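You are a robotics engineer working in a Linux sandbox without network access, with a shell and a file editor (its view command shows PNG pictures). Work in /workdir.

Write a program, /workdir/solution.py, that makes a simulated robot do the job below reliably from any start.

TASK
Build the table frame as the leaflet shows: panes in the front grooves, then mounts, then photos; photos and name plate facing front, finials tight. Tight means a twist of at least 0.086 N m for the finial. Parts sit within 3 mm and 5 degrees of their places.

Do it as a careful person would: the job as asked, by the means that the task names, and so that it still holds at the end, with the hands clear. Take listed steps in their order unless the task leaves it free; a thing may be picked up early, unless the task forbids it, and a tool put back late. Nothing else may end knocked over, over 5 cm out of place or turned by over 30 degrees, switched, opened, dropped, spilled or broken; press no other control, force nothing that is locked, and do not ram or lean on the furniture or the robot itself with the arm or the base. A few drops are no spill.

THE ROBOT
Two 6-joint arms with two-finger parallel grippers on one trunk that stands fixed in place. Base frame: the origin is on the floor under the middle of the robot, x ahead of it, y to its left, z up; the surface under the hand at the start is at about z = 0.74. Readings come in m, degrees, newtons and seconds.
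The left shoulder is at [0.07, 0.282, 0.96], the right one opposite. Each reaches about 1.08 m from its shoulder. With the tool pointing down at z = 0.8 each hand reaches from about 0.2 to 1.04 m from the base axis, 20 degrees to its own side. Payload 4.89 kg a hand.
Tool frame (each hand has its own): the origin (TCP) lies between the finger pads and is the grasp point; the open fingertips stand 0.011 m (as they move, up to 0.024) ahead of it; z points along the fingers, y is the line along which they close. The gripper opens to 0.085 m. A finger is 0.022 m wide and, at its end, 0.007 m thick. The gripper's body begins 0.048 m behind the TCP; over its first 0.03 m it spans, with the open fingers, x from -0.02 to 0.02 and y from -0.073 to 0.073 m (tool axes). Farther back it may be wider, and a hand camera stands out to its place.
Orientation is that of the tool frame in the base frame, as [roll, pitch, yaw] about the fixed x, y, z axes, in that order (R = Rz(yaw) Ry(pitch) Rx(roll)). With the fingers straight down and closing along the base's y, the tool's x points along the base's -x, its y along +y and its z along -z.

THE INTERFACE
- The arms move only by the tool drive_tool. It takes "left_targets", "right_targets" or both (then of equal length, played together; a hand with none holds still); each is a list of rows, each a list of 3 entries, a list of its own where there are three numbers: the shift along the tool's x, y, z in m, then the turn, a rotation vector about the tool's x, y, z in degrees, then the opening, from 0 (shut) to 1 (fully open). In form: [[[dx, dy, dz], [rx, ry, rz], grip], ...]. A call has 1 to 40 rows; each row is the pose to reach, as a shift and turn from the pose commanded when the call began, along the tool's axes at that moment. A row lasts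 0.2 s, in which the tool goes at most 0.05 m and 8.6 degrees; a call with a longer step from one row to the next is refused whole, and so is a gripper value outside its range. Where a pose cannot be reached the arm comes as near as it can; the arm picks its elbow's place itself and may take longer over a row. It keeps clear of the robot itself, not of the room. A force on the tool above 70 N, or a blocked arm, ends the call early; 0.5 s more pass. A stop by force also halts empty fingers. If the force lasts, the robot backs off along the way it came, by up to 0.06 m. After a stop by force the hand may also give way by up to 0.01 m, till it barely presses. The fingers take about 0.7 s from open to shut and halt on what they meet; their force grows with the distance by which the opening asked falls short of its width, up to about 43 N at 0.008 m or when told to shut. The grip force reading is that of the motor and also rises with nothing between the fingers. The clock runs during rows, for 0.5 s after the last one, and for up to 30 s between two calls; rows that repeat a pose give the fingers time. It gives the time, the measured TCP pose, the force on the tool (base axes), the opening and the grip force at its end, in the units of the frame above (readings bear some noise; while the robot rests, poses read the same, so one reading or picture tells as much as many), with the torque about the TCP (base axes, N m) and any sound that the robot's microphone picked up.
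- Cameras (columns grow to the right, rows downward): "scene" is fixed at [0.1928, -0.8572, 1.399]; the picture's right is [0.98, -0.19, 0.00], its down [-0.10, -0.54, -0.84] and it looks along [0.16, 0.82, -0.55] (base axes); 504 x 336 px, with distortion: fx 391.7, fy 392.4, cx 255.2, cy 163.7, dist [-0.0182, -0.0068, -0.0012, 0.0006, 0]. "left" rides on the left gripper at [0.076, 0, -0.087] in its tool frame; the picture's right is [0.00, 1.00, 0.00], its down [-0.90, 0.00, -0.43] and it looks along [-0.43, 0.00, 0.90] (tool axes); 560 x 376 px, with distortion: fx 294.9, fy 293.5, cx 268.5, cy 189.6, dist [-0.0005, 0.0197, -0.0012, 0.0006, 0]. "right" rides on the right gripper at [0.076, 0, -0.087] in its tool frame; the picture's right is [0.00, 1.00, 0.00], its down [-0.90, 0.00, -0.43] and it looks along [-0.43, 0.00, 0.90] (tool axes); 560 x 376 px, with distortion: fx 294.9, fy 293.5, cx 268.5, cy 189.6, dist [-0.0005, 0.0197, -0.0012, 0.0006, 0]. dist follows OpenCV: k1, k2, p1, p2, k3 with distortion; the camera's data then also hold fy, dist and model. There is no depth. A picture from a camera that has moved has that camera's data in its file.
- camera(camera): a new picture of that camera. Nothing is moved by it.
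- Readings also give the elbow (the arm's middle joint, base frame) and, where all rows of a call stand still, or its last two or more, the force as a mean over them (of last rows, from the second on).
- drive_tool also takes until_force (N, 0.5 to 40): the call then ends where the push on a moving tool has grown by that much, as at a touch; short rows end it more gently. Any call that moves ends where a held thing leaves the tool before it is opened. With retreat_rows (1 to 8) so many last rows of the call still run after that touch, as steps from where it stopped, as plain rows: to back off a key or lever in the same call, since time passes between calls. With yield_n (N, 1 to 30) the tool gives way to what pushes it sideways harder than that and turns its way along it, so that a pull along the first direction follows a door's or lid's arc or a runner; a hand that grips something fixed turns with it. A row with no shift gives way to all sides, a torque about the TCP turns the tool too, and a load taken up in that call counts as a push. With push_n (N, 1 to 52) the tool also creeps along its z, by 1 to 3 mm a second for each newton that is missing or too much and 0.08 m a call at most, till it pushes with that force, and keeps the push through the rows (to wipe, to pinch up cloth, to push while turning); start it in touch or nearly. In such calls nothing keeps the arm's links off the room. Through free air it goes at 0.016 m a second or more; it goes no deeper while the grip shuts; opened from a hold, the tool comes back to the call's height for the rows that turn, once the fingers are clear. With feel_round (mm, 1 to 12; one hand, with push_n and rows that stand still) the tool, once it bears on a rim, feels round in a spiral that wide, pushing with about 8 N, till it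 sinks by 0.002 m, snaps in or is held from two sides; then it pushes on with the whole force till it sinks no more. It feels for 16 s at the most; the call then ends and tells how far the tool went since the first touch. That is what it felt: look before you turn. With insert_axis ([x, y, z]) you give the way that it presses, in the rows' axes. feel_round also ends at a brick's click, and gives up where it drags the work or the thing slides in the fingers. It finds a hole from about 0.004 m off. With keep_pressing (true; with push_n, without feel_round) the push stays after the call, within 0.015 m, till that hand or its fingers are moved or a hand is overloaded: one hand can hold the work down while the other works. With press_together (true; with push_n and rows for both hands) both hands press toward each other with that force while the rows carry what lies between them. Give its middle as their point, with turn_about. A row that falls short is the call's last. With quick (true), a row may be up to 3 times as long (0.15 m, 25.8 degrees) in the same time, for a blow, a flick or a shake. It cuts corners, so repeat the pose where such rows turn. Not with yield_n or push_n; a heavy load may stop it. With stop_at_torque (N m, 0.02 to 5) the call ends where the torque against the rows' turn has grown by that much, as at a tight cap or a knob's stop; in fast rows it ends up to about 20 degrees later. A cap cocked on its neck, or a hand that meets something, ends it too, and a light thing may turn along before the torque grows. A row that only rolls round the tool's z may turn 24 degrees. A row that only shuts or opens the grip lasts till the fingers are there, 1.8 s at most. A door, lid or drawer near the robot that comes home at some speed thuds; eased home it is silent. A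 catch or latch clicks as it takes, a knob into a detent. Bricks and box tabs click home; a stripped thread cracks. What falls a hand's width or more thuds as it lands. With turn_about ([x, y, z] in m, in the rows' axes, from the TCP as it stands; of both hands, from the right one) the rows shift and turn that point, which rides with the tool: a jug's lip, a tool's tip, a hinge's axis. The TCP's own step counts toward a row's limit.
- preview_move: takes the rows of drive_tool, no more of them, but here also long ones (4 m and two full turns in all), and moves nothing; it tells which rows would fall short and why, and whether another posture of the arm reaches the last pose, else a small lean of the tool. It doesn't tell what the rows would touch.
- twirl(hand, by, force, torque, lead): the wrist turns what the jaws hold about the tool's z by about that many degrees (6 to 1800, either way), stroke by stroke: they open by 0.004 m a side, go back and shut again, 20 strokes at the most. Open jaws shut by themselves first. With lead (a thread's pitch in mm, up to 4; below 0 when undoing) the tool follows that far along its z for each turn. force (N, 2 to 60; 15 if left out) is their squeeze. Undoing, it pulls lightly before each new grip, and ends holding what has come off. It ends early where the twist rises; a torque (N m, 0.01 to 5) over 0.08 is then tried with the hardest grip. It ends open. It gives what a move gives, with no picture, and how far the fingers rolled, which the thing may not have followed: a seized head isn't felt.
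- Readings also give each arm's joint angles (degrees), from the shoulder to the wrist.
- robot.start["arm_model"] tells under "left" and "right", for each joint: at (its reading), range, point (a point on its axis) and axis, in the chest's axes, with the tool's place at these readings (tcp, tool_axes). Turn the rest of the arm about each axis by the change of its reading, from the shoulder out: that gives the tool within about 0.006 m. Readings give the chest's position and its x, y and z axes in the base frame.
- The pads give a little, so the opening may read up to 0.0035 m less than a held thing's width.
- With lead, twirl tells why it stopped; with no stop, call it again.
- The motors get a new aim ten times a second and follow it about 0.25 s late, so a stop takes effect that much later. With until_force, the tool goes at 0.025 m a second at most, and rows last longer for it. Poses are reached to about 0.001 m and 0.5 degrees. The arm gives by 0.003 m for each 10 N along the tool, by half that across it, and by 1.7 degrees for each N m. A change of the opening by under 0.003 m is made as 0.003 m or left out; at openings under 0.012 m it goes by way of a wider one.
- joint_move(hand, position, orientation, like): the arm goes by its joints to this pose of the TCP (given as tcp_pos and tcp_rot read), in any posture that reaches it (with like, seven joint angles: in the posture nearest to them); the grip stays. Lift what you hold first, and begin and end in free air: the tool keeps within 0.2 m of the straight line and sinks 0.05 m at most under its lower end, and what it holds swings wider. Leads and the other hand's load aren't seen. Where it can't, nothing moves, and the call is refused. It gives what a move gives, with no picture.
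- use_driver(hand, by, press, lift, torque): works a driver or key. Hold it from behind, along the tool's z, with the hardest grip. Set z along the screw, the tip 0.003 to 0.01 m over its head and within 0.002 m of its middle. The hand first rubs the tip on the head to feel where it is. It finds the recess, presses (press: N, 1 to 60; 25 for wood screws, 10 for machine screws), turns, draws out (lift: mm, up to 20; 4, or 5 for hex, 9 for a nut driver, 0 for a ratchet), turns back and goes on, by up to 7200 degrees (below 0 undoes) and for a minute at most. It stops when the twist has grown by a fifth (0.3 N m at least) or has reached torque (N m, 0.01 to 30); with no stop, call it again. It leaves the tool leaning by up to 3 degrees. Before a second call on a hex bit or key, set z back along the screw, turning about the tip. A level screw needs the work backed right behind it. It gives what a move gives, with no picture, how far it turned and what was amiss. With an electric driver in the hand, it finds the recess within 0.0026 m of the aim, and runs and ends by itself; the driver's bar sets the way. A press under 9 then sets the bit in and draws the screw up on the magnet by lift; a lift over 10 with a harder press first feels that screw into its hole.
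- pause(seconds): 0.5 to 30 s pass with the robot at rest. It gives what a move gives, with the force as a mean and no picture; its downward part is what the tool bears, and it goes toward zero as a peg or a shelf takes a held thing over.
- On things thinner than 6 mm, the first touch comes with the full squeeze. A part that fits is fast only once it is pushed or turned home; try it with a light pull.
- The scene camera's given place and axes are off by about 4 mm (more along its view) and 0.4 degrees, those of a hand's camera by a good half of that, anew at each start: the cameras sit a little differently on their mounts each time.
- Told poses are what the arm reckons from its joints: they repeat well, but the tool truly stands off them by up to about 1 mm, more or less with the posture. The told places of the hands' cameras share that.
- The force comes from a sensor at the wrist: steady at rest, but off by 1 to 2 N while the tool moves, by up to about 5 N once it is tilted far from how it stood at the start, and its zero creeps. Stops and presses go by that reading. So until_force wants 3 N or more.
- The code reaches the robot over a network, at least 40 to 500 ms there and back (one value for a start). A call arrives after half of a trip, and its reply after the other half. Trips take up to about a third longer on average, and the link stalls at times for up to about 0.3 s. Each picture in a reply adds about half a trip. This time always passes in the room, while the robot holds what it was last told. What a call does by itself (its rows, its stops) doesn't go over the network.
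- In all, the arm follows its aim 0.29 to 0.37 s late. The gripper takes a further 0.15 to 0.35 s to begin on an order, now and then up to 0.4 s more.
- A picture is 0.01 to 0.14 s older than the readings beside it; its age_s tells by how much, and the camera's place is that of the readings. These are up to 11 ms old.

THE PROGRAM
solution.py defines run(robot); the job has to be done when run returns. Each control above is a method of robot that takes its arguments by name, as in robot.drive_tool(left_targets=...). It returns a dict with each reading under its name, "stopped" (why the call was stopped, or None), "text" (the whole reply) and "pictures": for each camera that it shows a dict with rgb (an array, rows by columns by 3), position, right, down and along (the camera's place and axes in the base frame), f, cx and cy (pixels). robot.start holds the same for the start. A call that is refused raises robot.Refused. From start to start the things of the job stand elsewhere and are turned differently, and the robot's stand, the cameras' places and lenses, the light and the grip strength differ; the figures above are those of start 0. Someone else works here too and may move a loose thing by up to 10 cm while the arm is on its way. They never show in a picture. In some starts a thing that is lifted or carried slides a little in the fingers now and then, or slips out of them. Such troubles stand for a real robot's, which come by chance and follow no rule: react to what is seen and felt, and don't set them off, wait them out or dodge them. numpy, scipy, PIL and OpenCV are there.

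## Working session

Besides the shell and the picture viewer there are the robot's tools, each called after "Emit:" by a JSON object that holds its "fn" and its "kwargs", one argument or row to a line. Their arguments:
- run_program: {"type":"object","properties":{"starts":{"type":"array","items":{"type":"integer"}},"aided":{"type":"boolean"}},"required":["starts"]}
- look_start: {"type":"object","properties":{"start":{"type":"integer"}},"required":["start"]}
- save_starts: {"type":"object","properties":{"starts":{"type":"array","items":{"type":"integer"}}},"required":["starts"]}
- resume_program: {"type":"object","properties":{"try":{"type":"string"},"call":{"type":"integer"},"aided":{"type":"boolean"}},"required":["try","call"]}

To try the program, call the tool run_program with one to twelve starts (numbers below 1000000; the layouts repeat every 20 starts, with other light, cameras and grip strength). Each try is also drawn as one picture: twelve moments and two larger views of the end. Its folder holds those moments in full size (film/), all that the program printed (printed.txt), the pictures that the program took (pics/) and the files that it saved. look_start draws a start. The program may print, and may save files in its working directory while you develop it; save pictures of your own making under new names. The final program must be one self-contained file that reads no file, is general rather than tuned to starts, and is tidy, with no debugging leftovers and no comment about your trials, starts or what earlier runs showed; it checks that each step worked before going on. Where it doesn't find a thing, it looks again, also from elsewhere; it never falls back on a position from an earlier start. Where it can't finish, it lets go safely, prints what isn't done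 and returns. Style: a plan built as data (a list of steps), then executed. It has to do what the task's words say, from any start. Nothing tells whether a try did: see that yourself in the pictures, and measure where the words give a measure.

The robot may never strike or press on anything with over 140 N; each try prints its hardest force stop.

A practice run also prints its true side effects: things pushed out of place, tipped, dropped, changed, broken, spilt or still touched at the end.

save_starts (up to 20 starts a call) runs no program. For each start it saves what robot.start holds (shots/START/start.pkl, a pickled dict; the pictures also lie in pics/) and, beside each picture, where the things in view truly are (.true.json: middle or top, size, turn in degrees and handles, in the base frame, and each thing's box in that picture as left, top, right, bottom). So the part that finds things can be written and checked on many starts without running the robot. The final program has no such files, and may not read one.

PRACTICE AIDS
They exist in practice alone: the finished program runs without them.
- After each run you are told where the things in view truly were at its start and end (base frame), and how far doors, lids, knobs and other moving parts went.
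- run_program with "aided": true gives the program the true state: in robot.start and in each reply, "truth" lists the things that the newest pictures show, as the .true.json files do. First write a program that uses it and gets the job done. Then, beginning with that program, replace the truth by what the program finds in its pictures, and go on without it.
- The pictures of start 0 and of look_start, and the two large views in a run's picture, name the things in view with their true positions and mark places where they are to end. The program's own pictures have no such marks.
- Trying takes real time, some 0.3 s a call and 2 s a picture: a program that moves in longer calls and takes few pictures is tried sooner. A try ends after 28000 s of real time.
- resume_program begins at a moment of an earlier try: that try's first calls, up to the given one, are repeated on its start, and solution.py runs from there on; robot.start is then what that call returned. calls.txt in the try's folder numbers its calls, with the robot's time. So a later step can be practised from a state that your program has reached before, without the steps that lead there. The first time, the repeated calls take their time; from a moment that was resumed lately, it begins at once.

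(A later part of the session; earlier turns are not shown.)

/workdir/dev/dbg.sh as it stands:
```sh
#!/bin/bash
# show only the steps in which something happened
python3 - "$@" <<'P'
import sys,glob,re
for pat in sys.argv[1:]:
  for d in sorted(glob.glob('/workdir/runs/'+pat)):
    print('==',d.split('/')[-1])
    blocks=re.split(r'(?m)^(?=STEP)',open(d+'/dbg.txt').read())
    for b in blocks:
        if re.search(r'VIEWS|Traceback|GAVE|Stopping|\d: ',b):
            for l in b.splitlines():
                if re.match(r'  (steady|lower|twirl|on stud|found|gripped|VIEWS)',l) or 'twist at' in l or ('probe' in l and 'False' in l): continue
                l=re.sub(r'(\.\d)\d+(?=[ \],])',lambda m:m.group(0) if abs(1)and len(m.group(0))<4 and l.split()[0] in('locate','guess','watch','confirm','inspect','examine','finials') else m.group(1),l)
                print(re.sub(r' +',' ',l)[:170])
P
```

Emit:
{"fn": "run_program", "kwargs": {
  "starts": [100,101,102,103,104,105,106,107,108,109],
  "aided": true
}}

```text
start 100: the program ran to its end; ended at 2250 s after 713 calls; force stops 0; side effects: none; picture: runs/015_start100/film.png
truly, at the start (base frame, m): end post middle [0.317, 0.2, 0.835], turned -90.0 degrees; double grooved post middle [0.417, 0.2, 0.835], turned -90.0 degrees; double grooved post middle [0.417, -0.3, 0.835], turned -90.0 degrees; end post middle [0.317, -0.3, 0.835], turned -90.0 degrees; small pane middle [0.302, 0.315, 0.815], turned -90.0 degrees; small window mount middle [0.562, 0.315, 0.815], turned -90.0 degrees; hill photo middle [0.417, -0.422, 0.815], turned -90.0 degrees; small pane middle [0.387, 0.315, 0.815], turned -90.0 degrees; small window mount middle [0.562, 0.195, 0.815], turned -90.0 degrees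; boat photo middle [0.532, -0.408, 0.815], turned -90.0 degrees; small pane middle [0.472, 0.315, 0.815], turned -90.0 degrees; small window mount middle [0.562, -0.29, 0.815], turned -90.0 degrees; sunset photo middle [0.302, -0.408, 0.815], turned -90.0 degrees; top rail middle [0.359, -0.05, 0.758], turned -90.0 degrees; name plate middle [0.299, -0.05, 0.767], turned -90.0 degrees; finial middle [0.299, 0.09, 0.765], turned -90.0 degrees
truly, at the end (base frame, m): end post middle [0.463, 0.102, 0.845], turned -92.0 degrees; double grooved post middle [0.462, 0.001, 0.845], turned -91.0 degrees; double grooved post middle [0.463, -0.101, 0.845], turned -90.0 degrees; end post middle [0.463, -0.202, 0.845], turned 88.0 degrees; small pane middle [0.456, -0.152, 0.845], turned -90.0 degrees; small window mount middle [0.462, -0.152, 0.845], turned -90.0 degrees; hill photo middle [0.469, 0.052, 0.845], turned -90.0 degrees; small pane middle [0.456, -0.051, 0.845], turned -90.0 degrees; small window mount middle [0.463, 0.052, 0.845], turned -90.0 degrees; boat photo middle [0.469, -0.05, 0.845], turned -89.0 degrees; small pane middle [0.456, 0.052, 0.845], turned -90.0 degrees; small window mount middle [0.462, -0.049, 0.845], turned -89.0 degrees; sunset photo middle [0.469, -0.152, 0.845], turned -90.0 degrees; top rail middle [0.462, -0.051, 0.916], turned -90.0 degrees; name plate middle [0.434, -0.049, 0.788], turned -90.0 degrees; finial middle [0.463, 0.102, 0.935], turned -55.0 degrees

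start 101: the program did not end by itself; ended at 50 s after 36 calls; force stops 0; side effects: none; picture: runs/015_start101/film.png
truly, at the start (base frame, m): end post middle [0.317, 0.2, 0.835], turned -90.0 degrees; double grooved post middle [0.417, 0.2, 0.835], turned -90.0 degrees; double grooved post middle [0.417, -0.3, 0.835], turned -90.0 degrees; end post middle [0.317, -0.3, 0.835], turned -90.0 degrees; small pane middle [0.302, 0.315, 0.815], turned -90.0 degrees; small window mount middle [0.562, 0.315, 0.815], turned -90.0 degrees; hill photo middle [0.417, -0.422, 0.815], turned -90.0 degrees; small pane middle [0.387, 0.315, 0.815], turned -90.0 degrees; small window mount middle [0.562, 0.195, 0.815], turned -90.0 degrees; boat photo middle [0.532, -0.408, 0.815], turned -90.0 degrees; small pane middle [0.472, 0.315, 0.815], turned -90.0 degrees; small window mount middle [0.562, -0.29, 0.815], turned -90.0 degrees; sunset photo middle [0.302, -0.408, 0.815], turned -90.0 degrees; top rail middle [0.359, -0.05, 0.758], turned -90.0 degrees; name plate middle [0.299, -0.05, 0.767], turned -90.0 degrees; finial middle [0.287, 0.128, 0.762], turned 1.0 degrees
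truly, at the end (base frame, m): end post middle [0.317, 0.2, 0.835], turned -90.0 degrees; double grooved post middle [0.417, 0.2, 0.835], turned -90.0 degrees; double grooved post middle [0.417, -0.3, 0.835], turned -90.0 degrees; end post middle [0.317, -0.3, 0.835], turned -90.0 degrees; small pane middle [0.302, 0.315, 0.815], turned -90.0 degrees; small window mount middle [0.562, 0.315, 0.815], turned -90.0 degrees; hill photo middle [0.417, -0.422, 0.815], turned -90.0 degrees; small pane middle [0.387, 0.315, 0.815], turned -90.0 degrees; small window mount middle [0.562, 0.195, 0.815], turned -90.0 degrees; boat photo middle [0.532, -0.408, 0.815], turned -90.0 degrees; small pane middle [0.472, 0.315, 0.815], turned -90.0 degrees; small window mount middle [0.562, -0.29, 0.815], turned -90.0 degrees; sunset photo middle [0.302, -0.408, 0.815], turned -90.0 degrees; top rail middle [0.359, -0.05, 0.758], turned -90.0 degrees; name plate middle [0.299, -0.05, 0.767], turned -90.0 degrees; finial middle [0.287, 0.128, 0.762], turned 1.0 degrees

start 102: the program ran to its end; ended at 3675 s after 1225 calls; force stops 0; side effects: none; picture: runs/015_start102/film.png
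truly, at the start (base frame, m): end post middle [0.317, 0.15, 0.835], turned -90.0 degrees; double grooved post middle [0.417, 0.15, 0.835], turned -90.0 degrees; double grooved post middle [0.417, -0.35, 0.835], turned -90.0 degrees; end post middle [0.317, -0.35, 0.835], turned -90.0 degrees; small pane middle [0.302, 0.265, 0.815], turned -90.0 degrees; small window mount middle [0.562, 0.265, 0.815], turned -90.0 degrees; hill photo middle [0.417, -0.472, 0.815], turned -90.0 degrees; small pane middle [0.387, 0.265, 0.815], turned -90.0 degrees; small window mount middle [0.562, 0.145, 0.815], turned -90.0 degrees; boat photo middle [0.532, -0.458, 0.815], turned -90.0 degrees; small pane middle [0.472, 0.265, 0.815], turned -90.0 degrees; small window mount middle [0.562, -0.34, 0.815], turned -90.0 degrees; sunset photo middle [0.302, -0.458, 0.815], turned -90.0 degrees; top rail middle [0.359, -0.1, 0.758], turned -90.0 degrees; name plate middle [0.299, -0.1, 0.767], turned -90.0 degrees; finial middle [0.299, 0.04, 0.765], turned -90.0 degrees
truly, at the end (base frame, m): end post middle [0.462, 0.052, 0.845], turned -92.0 degrees; double grooved post middle [0.462, -0.049, 0.845], turned -90.0 degrees; double grooved post middle [0.462, -0.151, 0.845], turned -92.0 degrees; end post middle [0.462, -0.252, 0.845], turned 90.0 degrees; small pane middle [0.456, -0.202, 0.845], turned -89.0 degrees; small window mount middle [0.462, -0.202, 0.845], turned -89.0 degrees; hill photo middle [0.468, 0.001, 0.846], turned -90.0 degrees; small pane middle [0.456, -0.099, 0.845], turned -90.0 degrees; small window mount middle [0.462, 0.001, 0.845], turned -89.0 degrees; boat photo middle [0.469, -0.1, 0.845], turned -90.0 degrees; small pane middle [0.455,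 0.001, 0.845], turned -89.0 degrees; small window mount middle [0.462, -0.099, 0.845], turned -90.0 degrees; sunset photo middle [0.469, -0.201, 0.846], turned -90.0 degrees; top rail middle [0.462, -0.099, 0.916], turned -90.0 degrees; name plate middle [0.544, 0.438, 0.741], turned 72.0 degrees; finial middle [0.462, -0.151, 0.935], turned -171.0 degrees

start 103: the simulator could not run this start; take another

start 104: the program ran to its end; ended at 2685 s after 886 calls; force stops 0; side effects: none; picture: runs/015_start104/film.png
truly, at the start (base frame, m): end post middle [0.317, 0.2, 0.835], turned -90.0 degrees; double grooved post middle [0.417, 0.2, 0.835], turned -90.0 degrees; double grooved post middle [0.417, -0.3, 0.835], turned -90.0 degrees; end post middle [0.317, -0.3, 0.835], turned -90.0 degrees; small pane middle [0.302, 0.315, 0.815], turned -90.0 degrees; small window mount middle [0.562, 0.315, 0.815], turned -90.0 degrees; hill photo middle [0.417, -0.422, 0.815], turned -90.0 degrees; small pane middle [0.387, 0.315, 0.815], turned -90.0 degrees; small window mount middle [0.562, 0.195, 0.815], turned -90.0 degrees; boat photo middle [0.532, -0.408, 0.815], turned -90.0 degrees; small pane middle [0.472, 0.315, 0.815], turned -90.0 degrees; small window mount middle [0.562, -0.29, 0.815], turned -90.0 degrees; sunset photo middle [0.302, -0.408, 0.815], turned -90.0 degrees; top rail middle [0.385, -0.013, 0.758], turned 94.0 degrees; name plate middle [0.299, -0.05, 0.767], turned -90.0 degrees; finial middle [0.304, 0.153, 0.762], turned 112.0 degrees
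truly, at the end (base frame, m): end post middle [0.462, 0.102, 0.845], turned -89.0 degrees; double grooved post middle [0.462, 0.0, 0.845], turned -90.0 degrees; double grooved post middle [0.462, -0.1, 0.845], turned -90.0 degrees; end post middle [0.462, -0.202, 0.845], turned 91.0 degrees; small pane middle [0.455, -0.151, 0.845], turned -90.0 degrees; small window mount middle [0.462, -0.151, 0.845], turned -90.0 degrees; hill photo middle [0.468, 0.05, 0.845], turned -90.0 degrees; small pane middle [0.455, -0.05, 0.845], turned -90.0 degrees; small window mount middle [0.462, 0.05, 0.845], turned -90.0 degrees; boat photo middle [0.468, -0.05, 0.845], turned -90.0 degrees; small pane middle [0.455, 0.05, 0.845], turned -90.0 degrees; small window mount middle [0.461, -0.05, 0.845], turned -90.0 degrees; sunset photo middle [0.468, -0.151, 0.845], turned -90.0 degrees; top rail middle [0.395, -0.014, 0.758], turned 93.0 degrees; name plate middle [0.433, -0.05, 0.788], turned -90.0 degrees; finial middle [0.462, -0.202, 0.935], turned -23.0 degrees

start 105: the simulator could not run this start; take another

start 106: the program ran to its end; ended at 2161 s after 697 calls; force stops 0; side effects: none; picture: runs/015_start106/film.png
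truly, at the start (base frame, m): end post middle [0.317, 0.2, 0.835], turned -90.0 degrees; double grooved post middle [0.417, 0.2, 0.835], turned -90.0 degrees; double grooved post middle [0.417, -0.3, 0.835], turned -90.0 degrees; end post middle [0.317, -0.3, 0.835], turned -90.0 degrees; small pane middle [0.302, 0.315, 0.815], turned -90.0 degrees; small window mount middle [0.562, 0.315, 0.815], turned -90.0 degrees; hill photo middle [0.417, -0.422, 0.815], turned -90.0 degrees; small pane middle [0.387, 0.315, 0.815], turned -90.0 degrees; small window mount middle [0.562, 0.195, 0.815], turned -90.0 degrees; boat photo middle [0.532, -0.408, 0.815], turned -90.0 degrees; small pane middle [0.472, 0.315, 0.815], turned -90.0 degrees; small window mount middle [0.562, -0.29, 0.815], turned -90.0 degrees; sunset photo middle [0.302, -0.408, 0.815], turned -90.0 degrees; top rail middle [0.359, -0.05, 0.758], turned -90.0 degrees; name plate middle [0.299, -0.05, 0.767], turned -90.0 degrees; finial middle [0.299, 0.09, 0.765], turned -90.0 degrees
truly, at the end (base frame, m): end post middle [0.461, 0.101, 0.845], turned -91.0 degrees; double grooved post middle [0.462, 0.0, 0.845], turned -91.0 degrees; double grooved post middle [0.463, -0.102, 0.845], turned -90.0 degrees; end post middle [0.462, -0.202, 0.845], turned 92.0 degrees; small pane middle [0.456, -0.152, 0.846], turned -90.0 degrees; small window mount middle [0.462, -0.152, 0.846], turned -90.0 degrees; hill photo middle [0.468, 0.05, 0.845], turned -90.0 degrees; small pane middle [0.456, -0.051, 0.845], turned -90.0 degrees; small window mount middle [0.462, 0.049, 0.845], turned -90.0 degrees; boat photo middle [0.469, -0.051, 0.845], turned -90.0 degrees; small pane middle [0.454, 0.05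, 0.845], turned -90.0 degrees; small window mount middle [0.462, -0.051, 0.845], turned -89.0 degrees; sunset photo middle [0.469, -0.152, 0.846], turned -90.0 degrees; top rail middle [0.461, -0.052, 0.916], turned -90.0 degrees; name plate middle [0.434, -0.051, 0.788], turned -90.0 degrees

start 107: the program did not end by itself; ended at 52 s after 36 calls; force stops 0; side effects: none; picture: runs/015_start107/film.png
truly, at the start (base frame, m): end post middle [0.317, 0.2, 0.835], turned -90.0 degrees; double grooved post middle [0.417, 0.2, 0.835], turned -90.0 degrees; double grooved post middle [0.417, -0.3, 0.835], turned -90.0 degrees; end post middle [0.317, -0.3, 0.835], turned -90.0 degrees; small pane middle [0.302, 0.315, 0.815], turned -90.0 degrees; small window mount middle [0.562, 0.315, 0.815], turned -90.0 degrees; hill photo middle [0.417, -0.422, 0.815], turned -90.0 degrees; small pane middle [0.387, 0.315, 0.815], turned -90.0 degrees; small window mount middle [0.562, 0.195, 0.815], turned -90.0 degrees; boat photo middle [0.532, -0.408, 0.815], turned -90.0 degrees; small pane middle [0.472, 0.315, 0.815], turned -90.0 degrees; small window mount middle [0.562, -0.29, 0.815], turned -90.0 degrees; sunset photo middle [0.302, -0.408, 0.815], turned -90.0 degrees; top rail middle [0.367, -0.09, 0.758], turned 93.0 degrees; name plate middle [0.299, -0.05, 0.767], turned -90.0 degrees; finial middle [0.304, 0.139, 0.762], turned -144.0 degrees
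truly, at the end (base frame, m): end post middle [0.317, 0.2, 0.835], turned -90.0 degrees; double grooved post middle [0.417, 0.2, 0.835], turned -90.0 degrees; double grooved post middle [0.417, -0.3, 0.835], turned -90.0 degrees; end post middle [0.317, -0.3, 0.835], turned -90.0 degrees; small pane middle [0.302, 0.315, 0.815], turned -90.0 degrees; small window mount middle [0.562, 0.315, 0.815], turned -90.0 degrees; hill photo middle [0.417, -0.422, 0.815], turned -90.0 degrees; small pane middle [0.387, 0.315, 0.815], turned -90.0 degrees; small window mount middle [0.562, 0.195, 0.815], turned -90.0 degrees; boat photo middle [0.532, -0.408, 0.815], turned -90.0 degrees; small pane middle [0.472, 0.315, 0.815], turned -90.0 degrees; small window mount middle [0.562, -0.29, 0.815], turned -90.0 degrees; sunset photo middle [0.302, -0.408, 0.815], turned -90.0 degrees; top rail middle [0.367, -0.09, 0.758], turned 93.0 degrees; name plate middle [0.299, -0.05, 0.767], turned -90.0 degrees; finial middle [0.304, 0.139, 0.762], turned -144.0 degrees

start 108: the program ran to its end; ended at 2273 s after 652 calls; force stops 0; side effects: none; picture: runs/015_start108/film.png
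truly, at the start (base frame, m): end post middle [0.317, 0.2, 0.835], turned -90.0 degrees; double grooved post middle [0.417, 0.2, 0.835], turned -90.0 degrees; double grooved post middle [0.417, -0.3, 0.835], turned -90.0 degrees; end post middle [0.317, -0.3, 0.835], turned -90.0 degrees; small window mount middle [0.562, 0.315, 0.815], turned -90.0 degrees; hill photo middle [0.417, -0.422, 0.815], turned -90.0 degrees; small pane middle [0.387, 0.315, 0.815], turned -90.0 degrees; small window mount middle [0.562, 0.195, 0.815], turned -90.0 degrees; boat photo middle [0.532, -0.408, 0.815], turned -90.0 degrees; small pane middle [0.472, 0.315, 0.815], turned -90.0 degrees; small window mount middle [0.562, -0.29, 0.815], turned -90.0 degrees; sunset photo middle [0.302, -0.408, 0.815], turned -90.0 degrees; top rail middle [0.342, 0.001, 0.758], turned -92.0 degrees; name plate middle [0.299, -0.05, 0.767], turned -90.0 degrees; finial middle [0.299, 0.09, 0.765], turned -90.0 degrees; finial middle [0.299, 0.03, 0.765], turned -90.0 degrees
truly, at the end (base frame, m): end post middle [0.462, 0.102, 0.845], turned -92.0 degrees; double grooved post middle [0.462, 0.001, 0.845], turned -92.0 degrees; double grooved post middle [0.462, -0.1, 0.845], turned -93.0 degrees; end post middle [0.462, -0.202, 0.845], turned 88.0 degrees; small pane middle [0.455, -0.151, 0.846], turned -90.0 degrees; small window mount middle [0.462, -0.152, 0.846], turned -90.0 degrees; hill photo middle [0.469, 0.051, 0.845], turned -90.0 degrees; small pane middle [0.455, -0.05, 0.845], turned -90.0 degrees; small window mount middle [0.463, 0.052, 0.845], turned -90.0 degrees; boat photo middle [0.469, -0.051, 0.845], turned -90.0 degrees; small pane middle [0.456, 0.052, 0.845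], turned -90.0 degrees; small window mount middle [0.462, -0.051, 0.845], turned -90.0 degrees; sunset photo middle [0.469, -0.152, 0.846], turned -90.0 degrees; top rail middle [0.462, -0.05, 0.916], turned -90.0 degrees; name plate middle [0.407, -0.048, 0.753], turned -90.0 degrees; finial middle [0.462, 0.102, 0.935], turned -60.0 degrees

start 109: the simulator could not run this start; take another
```

```bash
cd /workdir; ls -la runs/015_start101 runs/015_start107 runs/015_start103 2>&1 | head -40; for s in 101 107; do echo == $s; cat runs/015_start$s/printed.txt | tail -5; cat runs/015_start$s/dbg.txt 2>/dev/null| tail; tail -3 runs/015_start$s/calls.txt | cut -c1-200; done; dmesg 2>/dev/null | tail -8; free -m
```

```text
runs/015_start101:
total 1548
drwxr-xr-x  4 agent agent    4096 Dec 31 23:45 .
drwxr-xr-x 48 agent agent    4096 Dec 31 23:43 ..
-rw-r--r--  1 agent agent     676 Jan  1  1970 calls.txt
-rw-r--r--  1 agent agent       0 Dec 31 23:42 dbg.txt
drwxr-xr-x  2 agent agent    4096 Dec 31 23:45 film
-rw-r--r--  1 agent agent 1464792 Jan  1  1970 film.png
drwxr-xr-x  2 agent agent    4096 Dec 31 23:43 pics
-rw-r--r--  1 agent agent       0 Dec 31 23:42 printed.txt
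-rw-r--r--  1 agent agent   94651 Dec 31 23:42 solution.py

runs/015_start103:
total 112
drwxr-xr-x  4 agent agent  4096 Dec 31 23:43 .
drwxr-xr-x 48 agent agent  4096 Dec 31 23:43 ..
drwxr-xr-x  2 agent agent  4096 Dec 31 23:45 .link
-rw-r--r--  1 agent agent     0 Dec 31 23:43 dbg.txt
drwxr-xr-x  2 agent agent  4096 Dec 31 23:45 pics
-rw-r--r--  1 agent agent     0 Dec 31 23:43 printed.txt
-rw-r--r--  1 agent agent 94651 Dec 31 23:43 solution.py

runs/015_start107:
total 1540
drwxr-xr-x  4 agent agent    4096 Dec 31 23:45 .
drwxr-xr-x 48 agent agent    4096 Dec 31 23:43 ..
-rw-r--r--  1 agent agent     675 Jan  1  1970 calls.txt
-rw-r--r--  1 agent agent       0 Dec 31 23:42 dbg.txt
drwxr-xr-x  2 agent agent    4096 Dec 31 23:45 film
-rw-r--r--  1 agent agent 1455194 Jan  1  1970 film.png
drwxr-xr-x  2 agent agent    4096 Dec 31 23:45 pics
-rw-r--r--  1 agent agent       0 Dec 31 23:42 printed.txt
-rw-r--r--  1 agent agent   94651 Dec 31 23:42 solution.py
== 101
34 48.2 s camera
35 50.1 s drive_tool
36 50.2 s camera
== 107
34 50.0 s camera
35 52.1 s drive_tool
36 52.2 s camera
               total        used        free      shared  buff/cache   available
Mem:            3984         274        3801          13          65        3710
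Swap:              0           0           0
```

```bash
cd /workdir; dev/dbg.sh '015_start10[02]' | cut -c1-160
```

```text
== 015_start100
STEP 18 name plate 0 [5] 560
 inspect name plate 0.79 [-163.06 -0.35 -29.48] [-0.13 -0.04 0.5 0. -0. 0.39]
 room 3.0 right [ -6.2 0. 31.4 0. 158. 0. ] (85, 70) [ 0.3 0. -0.9]
 take name plate 70.0 [-0.3 0.1 -0.6 -0.2 0.1 0.0] [ 0.5 0.3 -0.1] 26.5
 DROP name plate [-163.1 -0.0 10.1]
name plate 1: dropped
 guess 0.46 [ 0.04 -0.19 -16.27 -0.46 0.07 -0.18]
 locate name plate 80 [1.47 1.46 1. 0.99 0.9 0.87] [325.16 -47.23 752.98 -93.81 0.09 153.57]
 sought name plate [-137.0 2.5 -28.8] [ -0.0 -62.8 -0.0] True
 room 1.6 left [ 12.6 -7.6 42.9 -90.7 -104.3 9.1] (18, 2.0) [ 0.4 0.3 -0.8]
 take name plate 6.0 [-0.4 2.6 -1.5 -0.6 -0.2 0.0] [ 2.8 -2.1 4.5] 25.0
 lifted 606 2.0 [ 1. -0.2 0.4] [ 15.6 39.5 -67.9 -0.1 -0.0 -0.0]
 watch 0.81 [ 0.1 3.88 -2.24 6.47 0.26 0.1 ] 2.0 610
 watch 0.78 [-0.3 -0.05 0.48 -0.61 0.15 -0.55] 2.0 615
 examine [ 0. 0.04 -0.01 0.15] [ -7.9 -0.19 48.07 116.65 117.74 19.83]
 hand over [ 0. 41.9 15. 69.2 69.2 -69.2] (14, 2.0) [ 422.1 -19.8 1150.7 94.8 -94.0 48.3]
 take name plate 2.0 [-0.0 0.1 0.0 -0.2 -0.1 0.0] [ 1.6 -1.5 3.6] 20.5
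 hand over [ 22.6 0. 15. 69.2 -69.2 -69.2] (42, 30.0) [ 422.2 -72.6 1158.6 0. 166.3 68.8]
 take name plate 0.0 [-0.0 0.2 -1.7 0.1 -0.2 -0.3] [2.7 1.6 2. ] 16.8
name plate 1: the fingers did not get hold of the name plate
 watch 0.68 [ 0.03 -0.45 0.85 -1.24 -0.67 0.22] 2.0 642
 watch 0.7 [-0. 0.9 -1.06 1.19 0.12 -0.19] 2.0 647
 examine [0.44 0.02 0.01 0.04] [ 15.4 0.04 41.42 -68.95 -69.58 69.77]
 hand over [ 22.6 0. 15. 69.2 -69.2 -69.2] (42, 30.0) [ 422.3 -72.4 1158.5 -0.8 166.1 68.7]
 take name plate 0.0 [ 0.0 1.1 -1.1 0.0 0.0 -0.0] [2.9 2.6 2.3] 16.8
name plate 1: the fingers did not get hold of the name plate
 watch 0.72 [ 0.06 0.17 0.04 2.95 -0.4 0.08] 2.0 664
 watch 0.7 [-0. 0.78 -2.01 0.09 0.13 -0.06] 2.0 669
 examine [ 0.38 0.05 0.04 -0.03] [ 17.32 0.12 40.36 -66.61 -67.5 71.4 ]
 hand over [ 0. -31.3 -2.3 -35.1 -35.1 -84.9] (14, 2.0) [ 422.2 -86.7 1156.6 -86.0 -87.3 -56.6]
 take name plate 2.0 [-0.4 0.2 0.1 -0.0 -0.1 0.1] [-0.7 0.5 0.2] 20.5
 hand over [ -6.2 0. 31.4 0. 158. 0. ] (85, 70) [ 420.0 -27.8 1159.0 65.1 -112.2 72.1]
 take name plate 70.0 [-0.2 0.4 0.0 0.2 0.0 -0.1] [ 0.8 -3.5 7. ] 26.9
 watch 0.94 [-0.19 -0.22 0.13 -0.28 -0.81 0.13] 70.0 696
 confirm name plate 0.78 [-0.11 0.43 0.13 0.02 -0.4 -0.43] 709 2235.8
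== 015_start102
STEP 13 rail 0 [6] 390
 inspect rail 0.89 [-103.2 0.16 -29.92] [-0.29 0.42 0.06 0. -0. -0.02]
 room 3.0 right [ 0. 0. 26.6 127.2 -127.2 -0. ] (36, 26) [ 0. 0. -1.]
 take rail 25.9 [ 0.5 0.0 0.1 0.2 0.3 -0.2] [-1.1 1.6 1. ] 27.6
 DROP rail [-103.3 0.5 29.7]
rail 1: dropped
 guess 0.91 [ 0.26 0.21 0.1 -0.02 -0.52 0.33]
 sought rail [-102.9 0.3 -29.8] [-0.0 -0.5 0.2] False
 inspect rail 0.93 [-102.52 0.16 -29.61] [ 0.42 -0.21 0.2 -0. 0. -0.03]
 room 3.0 left [ 0. 0. 26.6 127.2 127.2 0. ] (36, 26) [ 0.0 -0. -1. ]
 take rail 25.9 [-0.0 -0.3 -0.1 0.0 -0.0 0.1] [-0.9 0.1 -0.3] 27.7
 watch 0.81 [0.02 0.13 0.42 0.03 0.13 0.12] 25.9 441
 confirm rail 0.64 [0.68 0.23 0.23 0.03 0.28 0.07] 455 1113.3
STEP 14 finial 1 [15] 455
 inspect finial 0.78 [-162.87 79.68 -14.5 ] [-0.02 -0.13 -0.66 0. 0. -0. ]
 room 3.0 left [ 0. 0. 15.2 127.2 127.2 0. ] (34, 21) [ 0. 0. -1.]
 take finial 20.9 [ 0.1 0.3 0.6 -0.3 -0.3 -0.1 ] [-0.1 0.8 -0.3] 28.1
 DROP finial [ 0.6 49.4 173.5 ]
finial 2: dropped
 guess 0.57 [ 0.02 0.09 6.68 0.8 0.29 -0.24]
 guess 0.04 [ 0.12 -0.05 0.46 -0.05 0.15 0. ]
 finials [(0.73, -163, 140, -14, 0), (0.72, -163, -80, -14, 0), (0.71, -163, -140, -14, 0)]
 sought finial [-162.9 -140.2 -14.4] [-0. 0. 0.] True
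 room 3.0 right [ 0. 0. 15.2 127.2 -127.2 -0. ] (34, 21) [ 0. 0. -1.]
 take finial 20.9 [ 0.3 -1.0 1.8 0.1 -0.3 -0.2 ] [-0.1 0.5 0.2] 28.2
 lifted 500 20.9 [-0.8 0.6 -0.6] [ 0.7 -1.1 -78.6 0.1 -0.3 -0.2 ]
 watch 0.54 [-0.02 0.39 11.84 -0.29 -0.02 -0. ] 20.3 505
 #509 twirl r t=1290 [460.6 -50.5 977.3] [-179.7, -0.2, -119.9] F [-0.4, 1.1, 0.7] w 0.0 heard: thud | fingers rolled: 210.0 | stopped: the grip shut on nothing
finial 2: the finial does not come tight
 guess 0.5 [ 0.33 0.28 6.78 -1.33 1.89 0.05]
 guess 0.04 [-0.02 -0.02 -0.03 -0.08 0.04 -0. ]
 finials [(0.73, -163, -80, -14, 0), (0.71, -163, 140, -14, 0), (0.68, 158, 203, -31, 89)]
 sought finial [158.3 203.1 -31.0] [ 108.1 32.6 -108.1] True
 room 1.1 left [ -23.2 -13.5 4.7 -113.0 6.9 -79.1] (38, 21) [ 0.4 -0.3 -0.8]
finial 2: the fingers met something on the way to the finial
 guess 0.05 [-0.38 0.04 0.02 0.12 0.17 -0. ]
 finials []
 inspect finial 0.8 [-162.65 139.81 -14.34] [ 0.25 0.09 -0.35 0. 0. 0. ]
 room 3.0 left [ 0. 0. 15.2 127.2 127.2 0. ] (34, 21) [ 0. 0. -1.]
 take finial 20.9 [ 0.3 0.3 0.3 -0.2 -0.1 0.1 ] [ 0. 0. -0.6] 28.0
 watch 0.35 [ 0.06 0.25 12.62 -0.08 -0. 0. ] 20.3 568
finial 2: the finial cannot be made out in the hand
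 watch 0.42 [-0.06 0.1 12.35 0.12 0.02 -0. ] 20.3 576
finial 2: the finial cannot be made out in the hand
 watch 0.34 [-0.06 0.13 12.17 -0.1 0. 0. ] 20.3 584
finial 2: the finial cannot be made out in the hand
 guess 0.85 [ 2.57 -1.68 -0.38 0.49 -1.51 0.04]
 sought finial [-160.0 138.1 -14.7] [ 0.4 -1.5 0.0] True
 room 3.0 left [ 0. 0. 15.2 127.2 127.2 0. ] (34, 21) [ 0. 0. -1.]
 take finial 20.9 [ 0.5 -1.3 -0.7 0.1 0.1 -0.1 ] [-0.9 0.6 -0.8] 28.0
 lifted 613 20.9 [-0.8 0.1 -0.9] [ 0.7 -1.0 -80.8 0. 0.1 -0.1 ]
 watch 0.63 [ 0.06 0.83 12.89 0.12 0. -0. ] 20.0 618
 #622 twirl l t=1640 [460.7 -48.8 977.6] [179.7, -0.4, 169.6] F [-0.3, 0.3, -0.7] w 0.0 heard: thud | fingers rolled: 100.0 | stopped: the grip shut on nothing
finial 2: the finial does not come tight
 guess 0.46 [ 0.16 -0.04 -0.62 -0.57 1.56 0.01]
 guess 0.03 [ 0.01 -0.07 -0.16 -0.15 -0.01 0. ]
 finials [(0.71, -163, -80, -14, 0), (0.65, 159, 203, -31, 89)]
 sought finial [158.5 202.8 -31.0] [ 107.6 33.3 -107.6] True
 GAVE UP the finial lies where the fingers cannot get at it
STEP 15 finial 0 [18] 653
 inspect finial 0.55 [-162.92 -79.96 -14.37] [-0.09 0.45 -0.15 -0. -0. 0. ]
 room 3.0 right [ 0. 0. 15.2 127.2 -127.2 -0. ] (34, 21) [ 0. 0. -1.]
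 take finial 20.9 [ 0.1 0.2 0.3 0.4 -0.2 -0.2 ] [-0.6 0.9 0.3] 28.1
 DROP finial [ 1.5 151.8 173.2]
finial 1: dropped
 guess 0.27 [-0.01 -0.03 0.02 -0.7 0.37 -0.06]
 guess 0.07 [-0.09 0.19 -0.13 0.01 0.23 -0. ]
 finials [(0.66, -4, 143, 156, 0)]
 sought finial [ -4.4 142.7 155.6 ] [-0. -0. 0.] True
 room 3.0 left [ 0. 0. 15.2 127.2 127.2 0. ] (34, 21) [ 0. 0. -1.]
 take finial 20.9 [ 0.1 0.3 -0.1 -0.1 -0. 0. ] [-0.7 0.4 0.1] 27.4
 lifted 686 20.9 [-0.5 1.1 -1.7] [ 0.1 0.4 -79.9 -0.1 -0. 0. ]
 watch 0.64 [ 0.08 0.07 1.12 0.25 -0.01 -0. ] 20.9 690
 confirm finial 0.73 [-0.1 -0.19 0.67 0.2 0.25 0.16] 703 2021.8
STEP 17 finial 3 [None] 772
 guess 0.04 [ 0.13 0. 0.02 -0.07 0.03 -0. ]
 finials [(0.83, 159, 203, -31, 90), (0.75, 0, 151, 156, 0)]
 sought finial [158.6 202.6 -30.8] [ 107.7 33.2 -107.7] True
 room 1.4 left [ -23.2 -13.5 4.7 -113.0 6.9 -79.1] (38, 21) [ 0.4 -0.3 -0.8]
finial 4: the fingers met something on the way to the finial
 guess 0.06 [-0.28 0.32 -0.29 -0.07 -0.14 0.01]
 finials [(0.75, 0, 151, 156, 0), (0.62, -1, -46, 151, 90)]
 guess 0.05 [ 0.16 -0.18 0.03 -0.09 0.1 -0. ]
 finials [(0.82, 159, 203, -31, 90), (0.76, 0, 151, 156, 0)]
 sought finial [158.6 202.6 -31.0] [ 107.3 33.6 -107.3] True
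 GAVE UP the finial lies where the fingers cannot get at it
STEP 18 name plate 0 [3] 939
 inspect name plate 0.76 [-163.23 -0.08 -29.74] [-0.28 0. -0.15 0. -0. 0.03]
 room 3.0 right [ -6.2 0. 31.4 0. 158. 0. ] (85, 70) [ 0.3 -0. -0.9]
 take name plate 70.0 [-0.6 0.0 -0.2 0.1 0. 0.0] [ 0.1 0.7 -0.9] 27.3
 DROP name plate [-163.5 0.4 9.9]
name plate 1: dropped
 guess 0.54 [ 0.01 0.04 -17.8 0.71 0.44 -0.25]
 locate name plate 80 [1.49 1.49 1.02 0.9 0.89 0.89] [ 325.61 -100.36 752.92 -94.58 -0.16 152.88]
 sought name plate [-136.3 -0.4 -28.7 ] [ 0.1 -63.4 -0.2] True
 room 3.0 right [ 15.1 0. 40.1 -100.8 -100.8 41.7] (22, 2.0) [ 0.3 0. -0.9]
 take name plate 5.6 [ 0.2 0.1 -1.6 -0.4 0.3 0.2] [-0.3 -0.6 5.3] 25.7
 lifted 982 2.0 [-0.6 0.8 -1.1] [ 0.2 24.8 -75.3 -0.0 0.3 0.2]
 watch 0.77 [-0.18 -0.6 -4. -0.42 -0.16 -0.44] 2.0 986
 watch 0.6 [ 0.08 1.07 0.95 -0.04 0.08 0.2 ] 2.0 991
 examine [-0.06 -0.04 -0.01 0.12] [ 0.06 -0.1 49.12 126.64 127.18 0.65]
 hand over [ 0. -41.9 15. -69.2 -69.2 -69.2] (14, 2.0) [ 421.9 -126.6 1148.9 -101.2 100.8 41.4 ]
 take name plate 2.0 [ 0.3 -0.6 -0. -0.0 -0.2 -0.2] [ 1.2 -1.2 -1. ] 22.0
 hand over [ 22.6 0. 15. 69.2 -69.2 -69.2] (42, 30.0) [ 422.0 -77.1 1158.4 135. -0.0 -0.0]
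 take name plate 0.0 [-0.3 -0.6 -1.2 -0.0 0. -0.1 ] [-4.4 -2.9 2. ] 18.2
name plate 1: the fingers did not get hold of the name plate
 watch 0.77 [ 0.22 -1.99 0.13 -0.34 -0.28 0.09] 2.0 1018
 watch 0.7 [-0.21 0.27 0.91 0.65 0.42 -0.06] 2.0 1023
 examine [ 0.31 0.11 -0.09 0.07] [-14.11 0.01 40.33 69.66 69.78 69.15]
 hand over [ 22.6 0. 15. 69.2 -69.2 -69.2] (42, 30.0) [ 421.5 -77.7 1157.8 134.9 0.1 -0.0]
 take name plate 0.0 [ 0.5 -0.1 -1.3 0.0 -0.1 -0.0] [-2.6 -1.9 2.2] 18.0
name plate 1: the fingers did not get hold of the name plate
 watch 0.78 [ 0.03 -0.27 -0.58 -1.12 -0.04 0.03] 2.0 1039
 watch 0.74 [-0.1 0.5 0.81 0.92 0.22 -0.09] 2.0 1044
 examine [ 0.31 0.18 -0.04 0.04] [-13.89 -0.07 40.57 69.38 69.79 69.33]
 hand over [ 22.6 0. 15. 69.2 -69.2 -69.2] (42, 30.0) [ 421.4 -77.6 1157.9 135.0 0.3 -0.1]
 take name plate 0.0 [ 0.3 0.3 -0.7 -0.0 0.0 0.0] [-3.4 -3. 2.3] 18.0
name plate 1: the fingers did not get hold of the name plate
 guess 0.65 [-0.15 0.05 -0.02 -0.06 0.22 0.15]
 locate name plate 80 [1.5 1.03 0.96 0.69 0.68] [458.93 467.77 742.31 -37.58 -87.81 -33.29]
 sought name plate [ -3.3 567.7 -39.3] [-37.5 -87.8 -33.2] True
 room 2.9 left [ 22.6 -20. 15. 69.2 -69.2 -69.2] (42, 30.0) [ 0.0 -0.0 -1. ]
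 take name plate 0.0 [ 0.0 -1.0 -0.9 0.2 -0.0 0.0] [0.5 1.6 4.4] 17.4
name plate 1: the fingers did not get hold of the name plate
 guess 0.0 [0. 0. 0. 0. 0. 0.]
 locate name plate 80 [1.5 1.01 0.97 0.78] [450.28 476. 740.26 27.07 82.37 -31.22]
 sought name plate [ 11.7 557.7 -38.9] [-31.8 -90.5 -27.6] True
 room 2.5 left [ 22.6 -20. 15. 69.2 -69.2 -69.2] (42, 30.0) [ 0.0 -0.0 -1. ]
 take name plate 0.0 [ 0.0 0.0 -1.2 -0.0 -0.2 -0.2] [0.4 1.4 4.8] 17.6
name plate 1: the fingers did not get hold of the name plate
 guess 0.0 [0. 0. 0. 0. 0. 0.]
 locate name plate 80 [1.51 0.97 0.9 ] [486.44 452.34 742.55 -27.09 -91.59 -22.65]
 sought name plate [ 24.1 552.3 -39.0] [-27.0 -91.5 -22.6] True
 room 2.8 left [ 22.6 -20. 15. 69.2 -69.2 -69.2] (42, 30.0) [ 0.0 -0.0 -1. ]
 take name plate 0.0 [ 0.6 -0.2 -1.6 0.0 0.0 -0.1] [0.4 2.3 3.1] 17.8
name plate 1: the fingers did not get hold of the name plate
 guess 0.0 [0. 0. 0. 0. 0. 0.]
 locate name plate 80 [1.48 1.09 0.97 0.92] [493.83 452.17 741.42 -20.6 -90.16 -17.23]
 sought name plate [ 31.5 552.1 -40.2 ] [-20.6 -90.1 -17.2] True
 room 3.0 left [ 22.6 -20. 15. 69.2 -69.2 -69.2] (42, 30.0) [ 0.0 -0.0 -1. ]
 take name plate 0.0 [ 0.5 -1.2 -1.8 -0.0 -0.1 -0.0] [-0.5 1.7 5.8] 18.3
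name plate 1: the fingers did not get hold of the name plate
 guess 0.0 [0. 0. 0. 0. 0. 0.]
 locate name plate 80 [1.46 1.08 0.98 0.74 0.66 0.56] [485.58 456.3 741.23 116.69 -16.44 116.89]
 sought name plate [ 51.8 547.0 -40.1] [-15.5 -89.2 -12.5] True
 room 3.0 left [ 22.6 0. 15. 69.2 -69.2 -69.2] (42, 30.0) [-0. -0.0 -1. ]
 take name plate 0.0 [ 0.1 -0.6 -2.0 0.0 -0.1 0.0] [0. 1.3 4.6] 17.9
name plate 1: the fingers did not get hold of the name plate
 guess 0.0 [0. 0. 0. 0. 0. 0.]
 locate name plate 80 [1.48 1.21 1.07 1.02 0.92] [ 523.48 444.45 741.74 -119.08 22.6 116.49]
 sought name plate [ 61.2 544.4 -39.8] [-17.1 -90.3 -13.2] True
 room 3.0 left [ 22.6 0. 15. 69.2 -69.2 -69.2] (42, 30.0) [ 0.0 -0.0 -1. ]
 take name plate 0.0 [-0.1 0.8 -2.2 -0.0 -0.1 -0.2] [0.2 2.6 3. ] 18.1
name plate 1: the fingers did not get hold of the name plate
 guess 0.0 [0. 0. 0. 0. 0. 0.]
 locate name plate 80 [1.49 1.13 1.06 1.01 0.91 0.69] [ 540.97 437.18 741.53 -115.9 25.59 115.46]
 sought name plate [ 78.7 537.2 -40.0] [-19.6 -88.9 -16.0] True
 room 3.0 left [ 22.6 0. 15. 69.2 -69.2 -69.2] (42, 30.0) [-0. -0.0 -1. ]
 take name plate 0.0 [ 0.4 -0.0 -2.1 0.1 -0.0 -0.0] [-1.4 1.1 6.8] 18.6
name plate 1: the fingers did not get hold of the name plate
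 guess 0.0 [0. 0. 0. 0. 0. 0.]
 locate name plate 80 [1.47 1.12 1.08 0.96 0.86 0.81] [545.47 435.77 741.98 -21.05 -91.74 -17.01]
 sought name plate [ 83.2 535.8 -39.6] [-21.0 -91.7 -17.0] True
 room 3.0 left [ 22.6 -20. 15. 69.2 -69.2 -69.2] (42, 30.0) [ 0.0 -0.0 -1. ]
 take name plate 0.0 [ 1.0 0.4 -1.7 -0.0 0.0 -0.2] [0.2 2.5 3.1] 17.7
name plate 1: the fingers did not get hold of the name plate
 GAVE UP the name plate could not be fitted in 12 attempts
```

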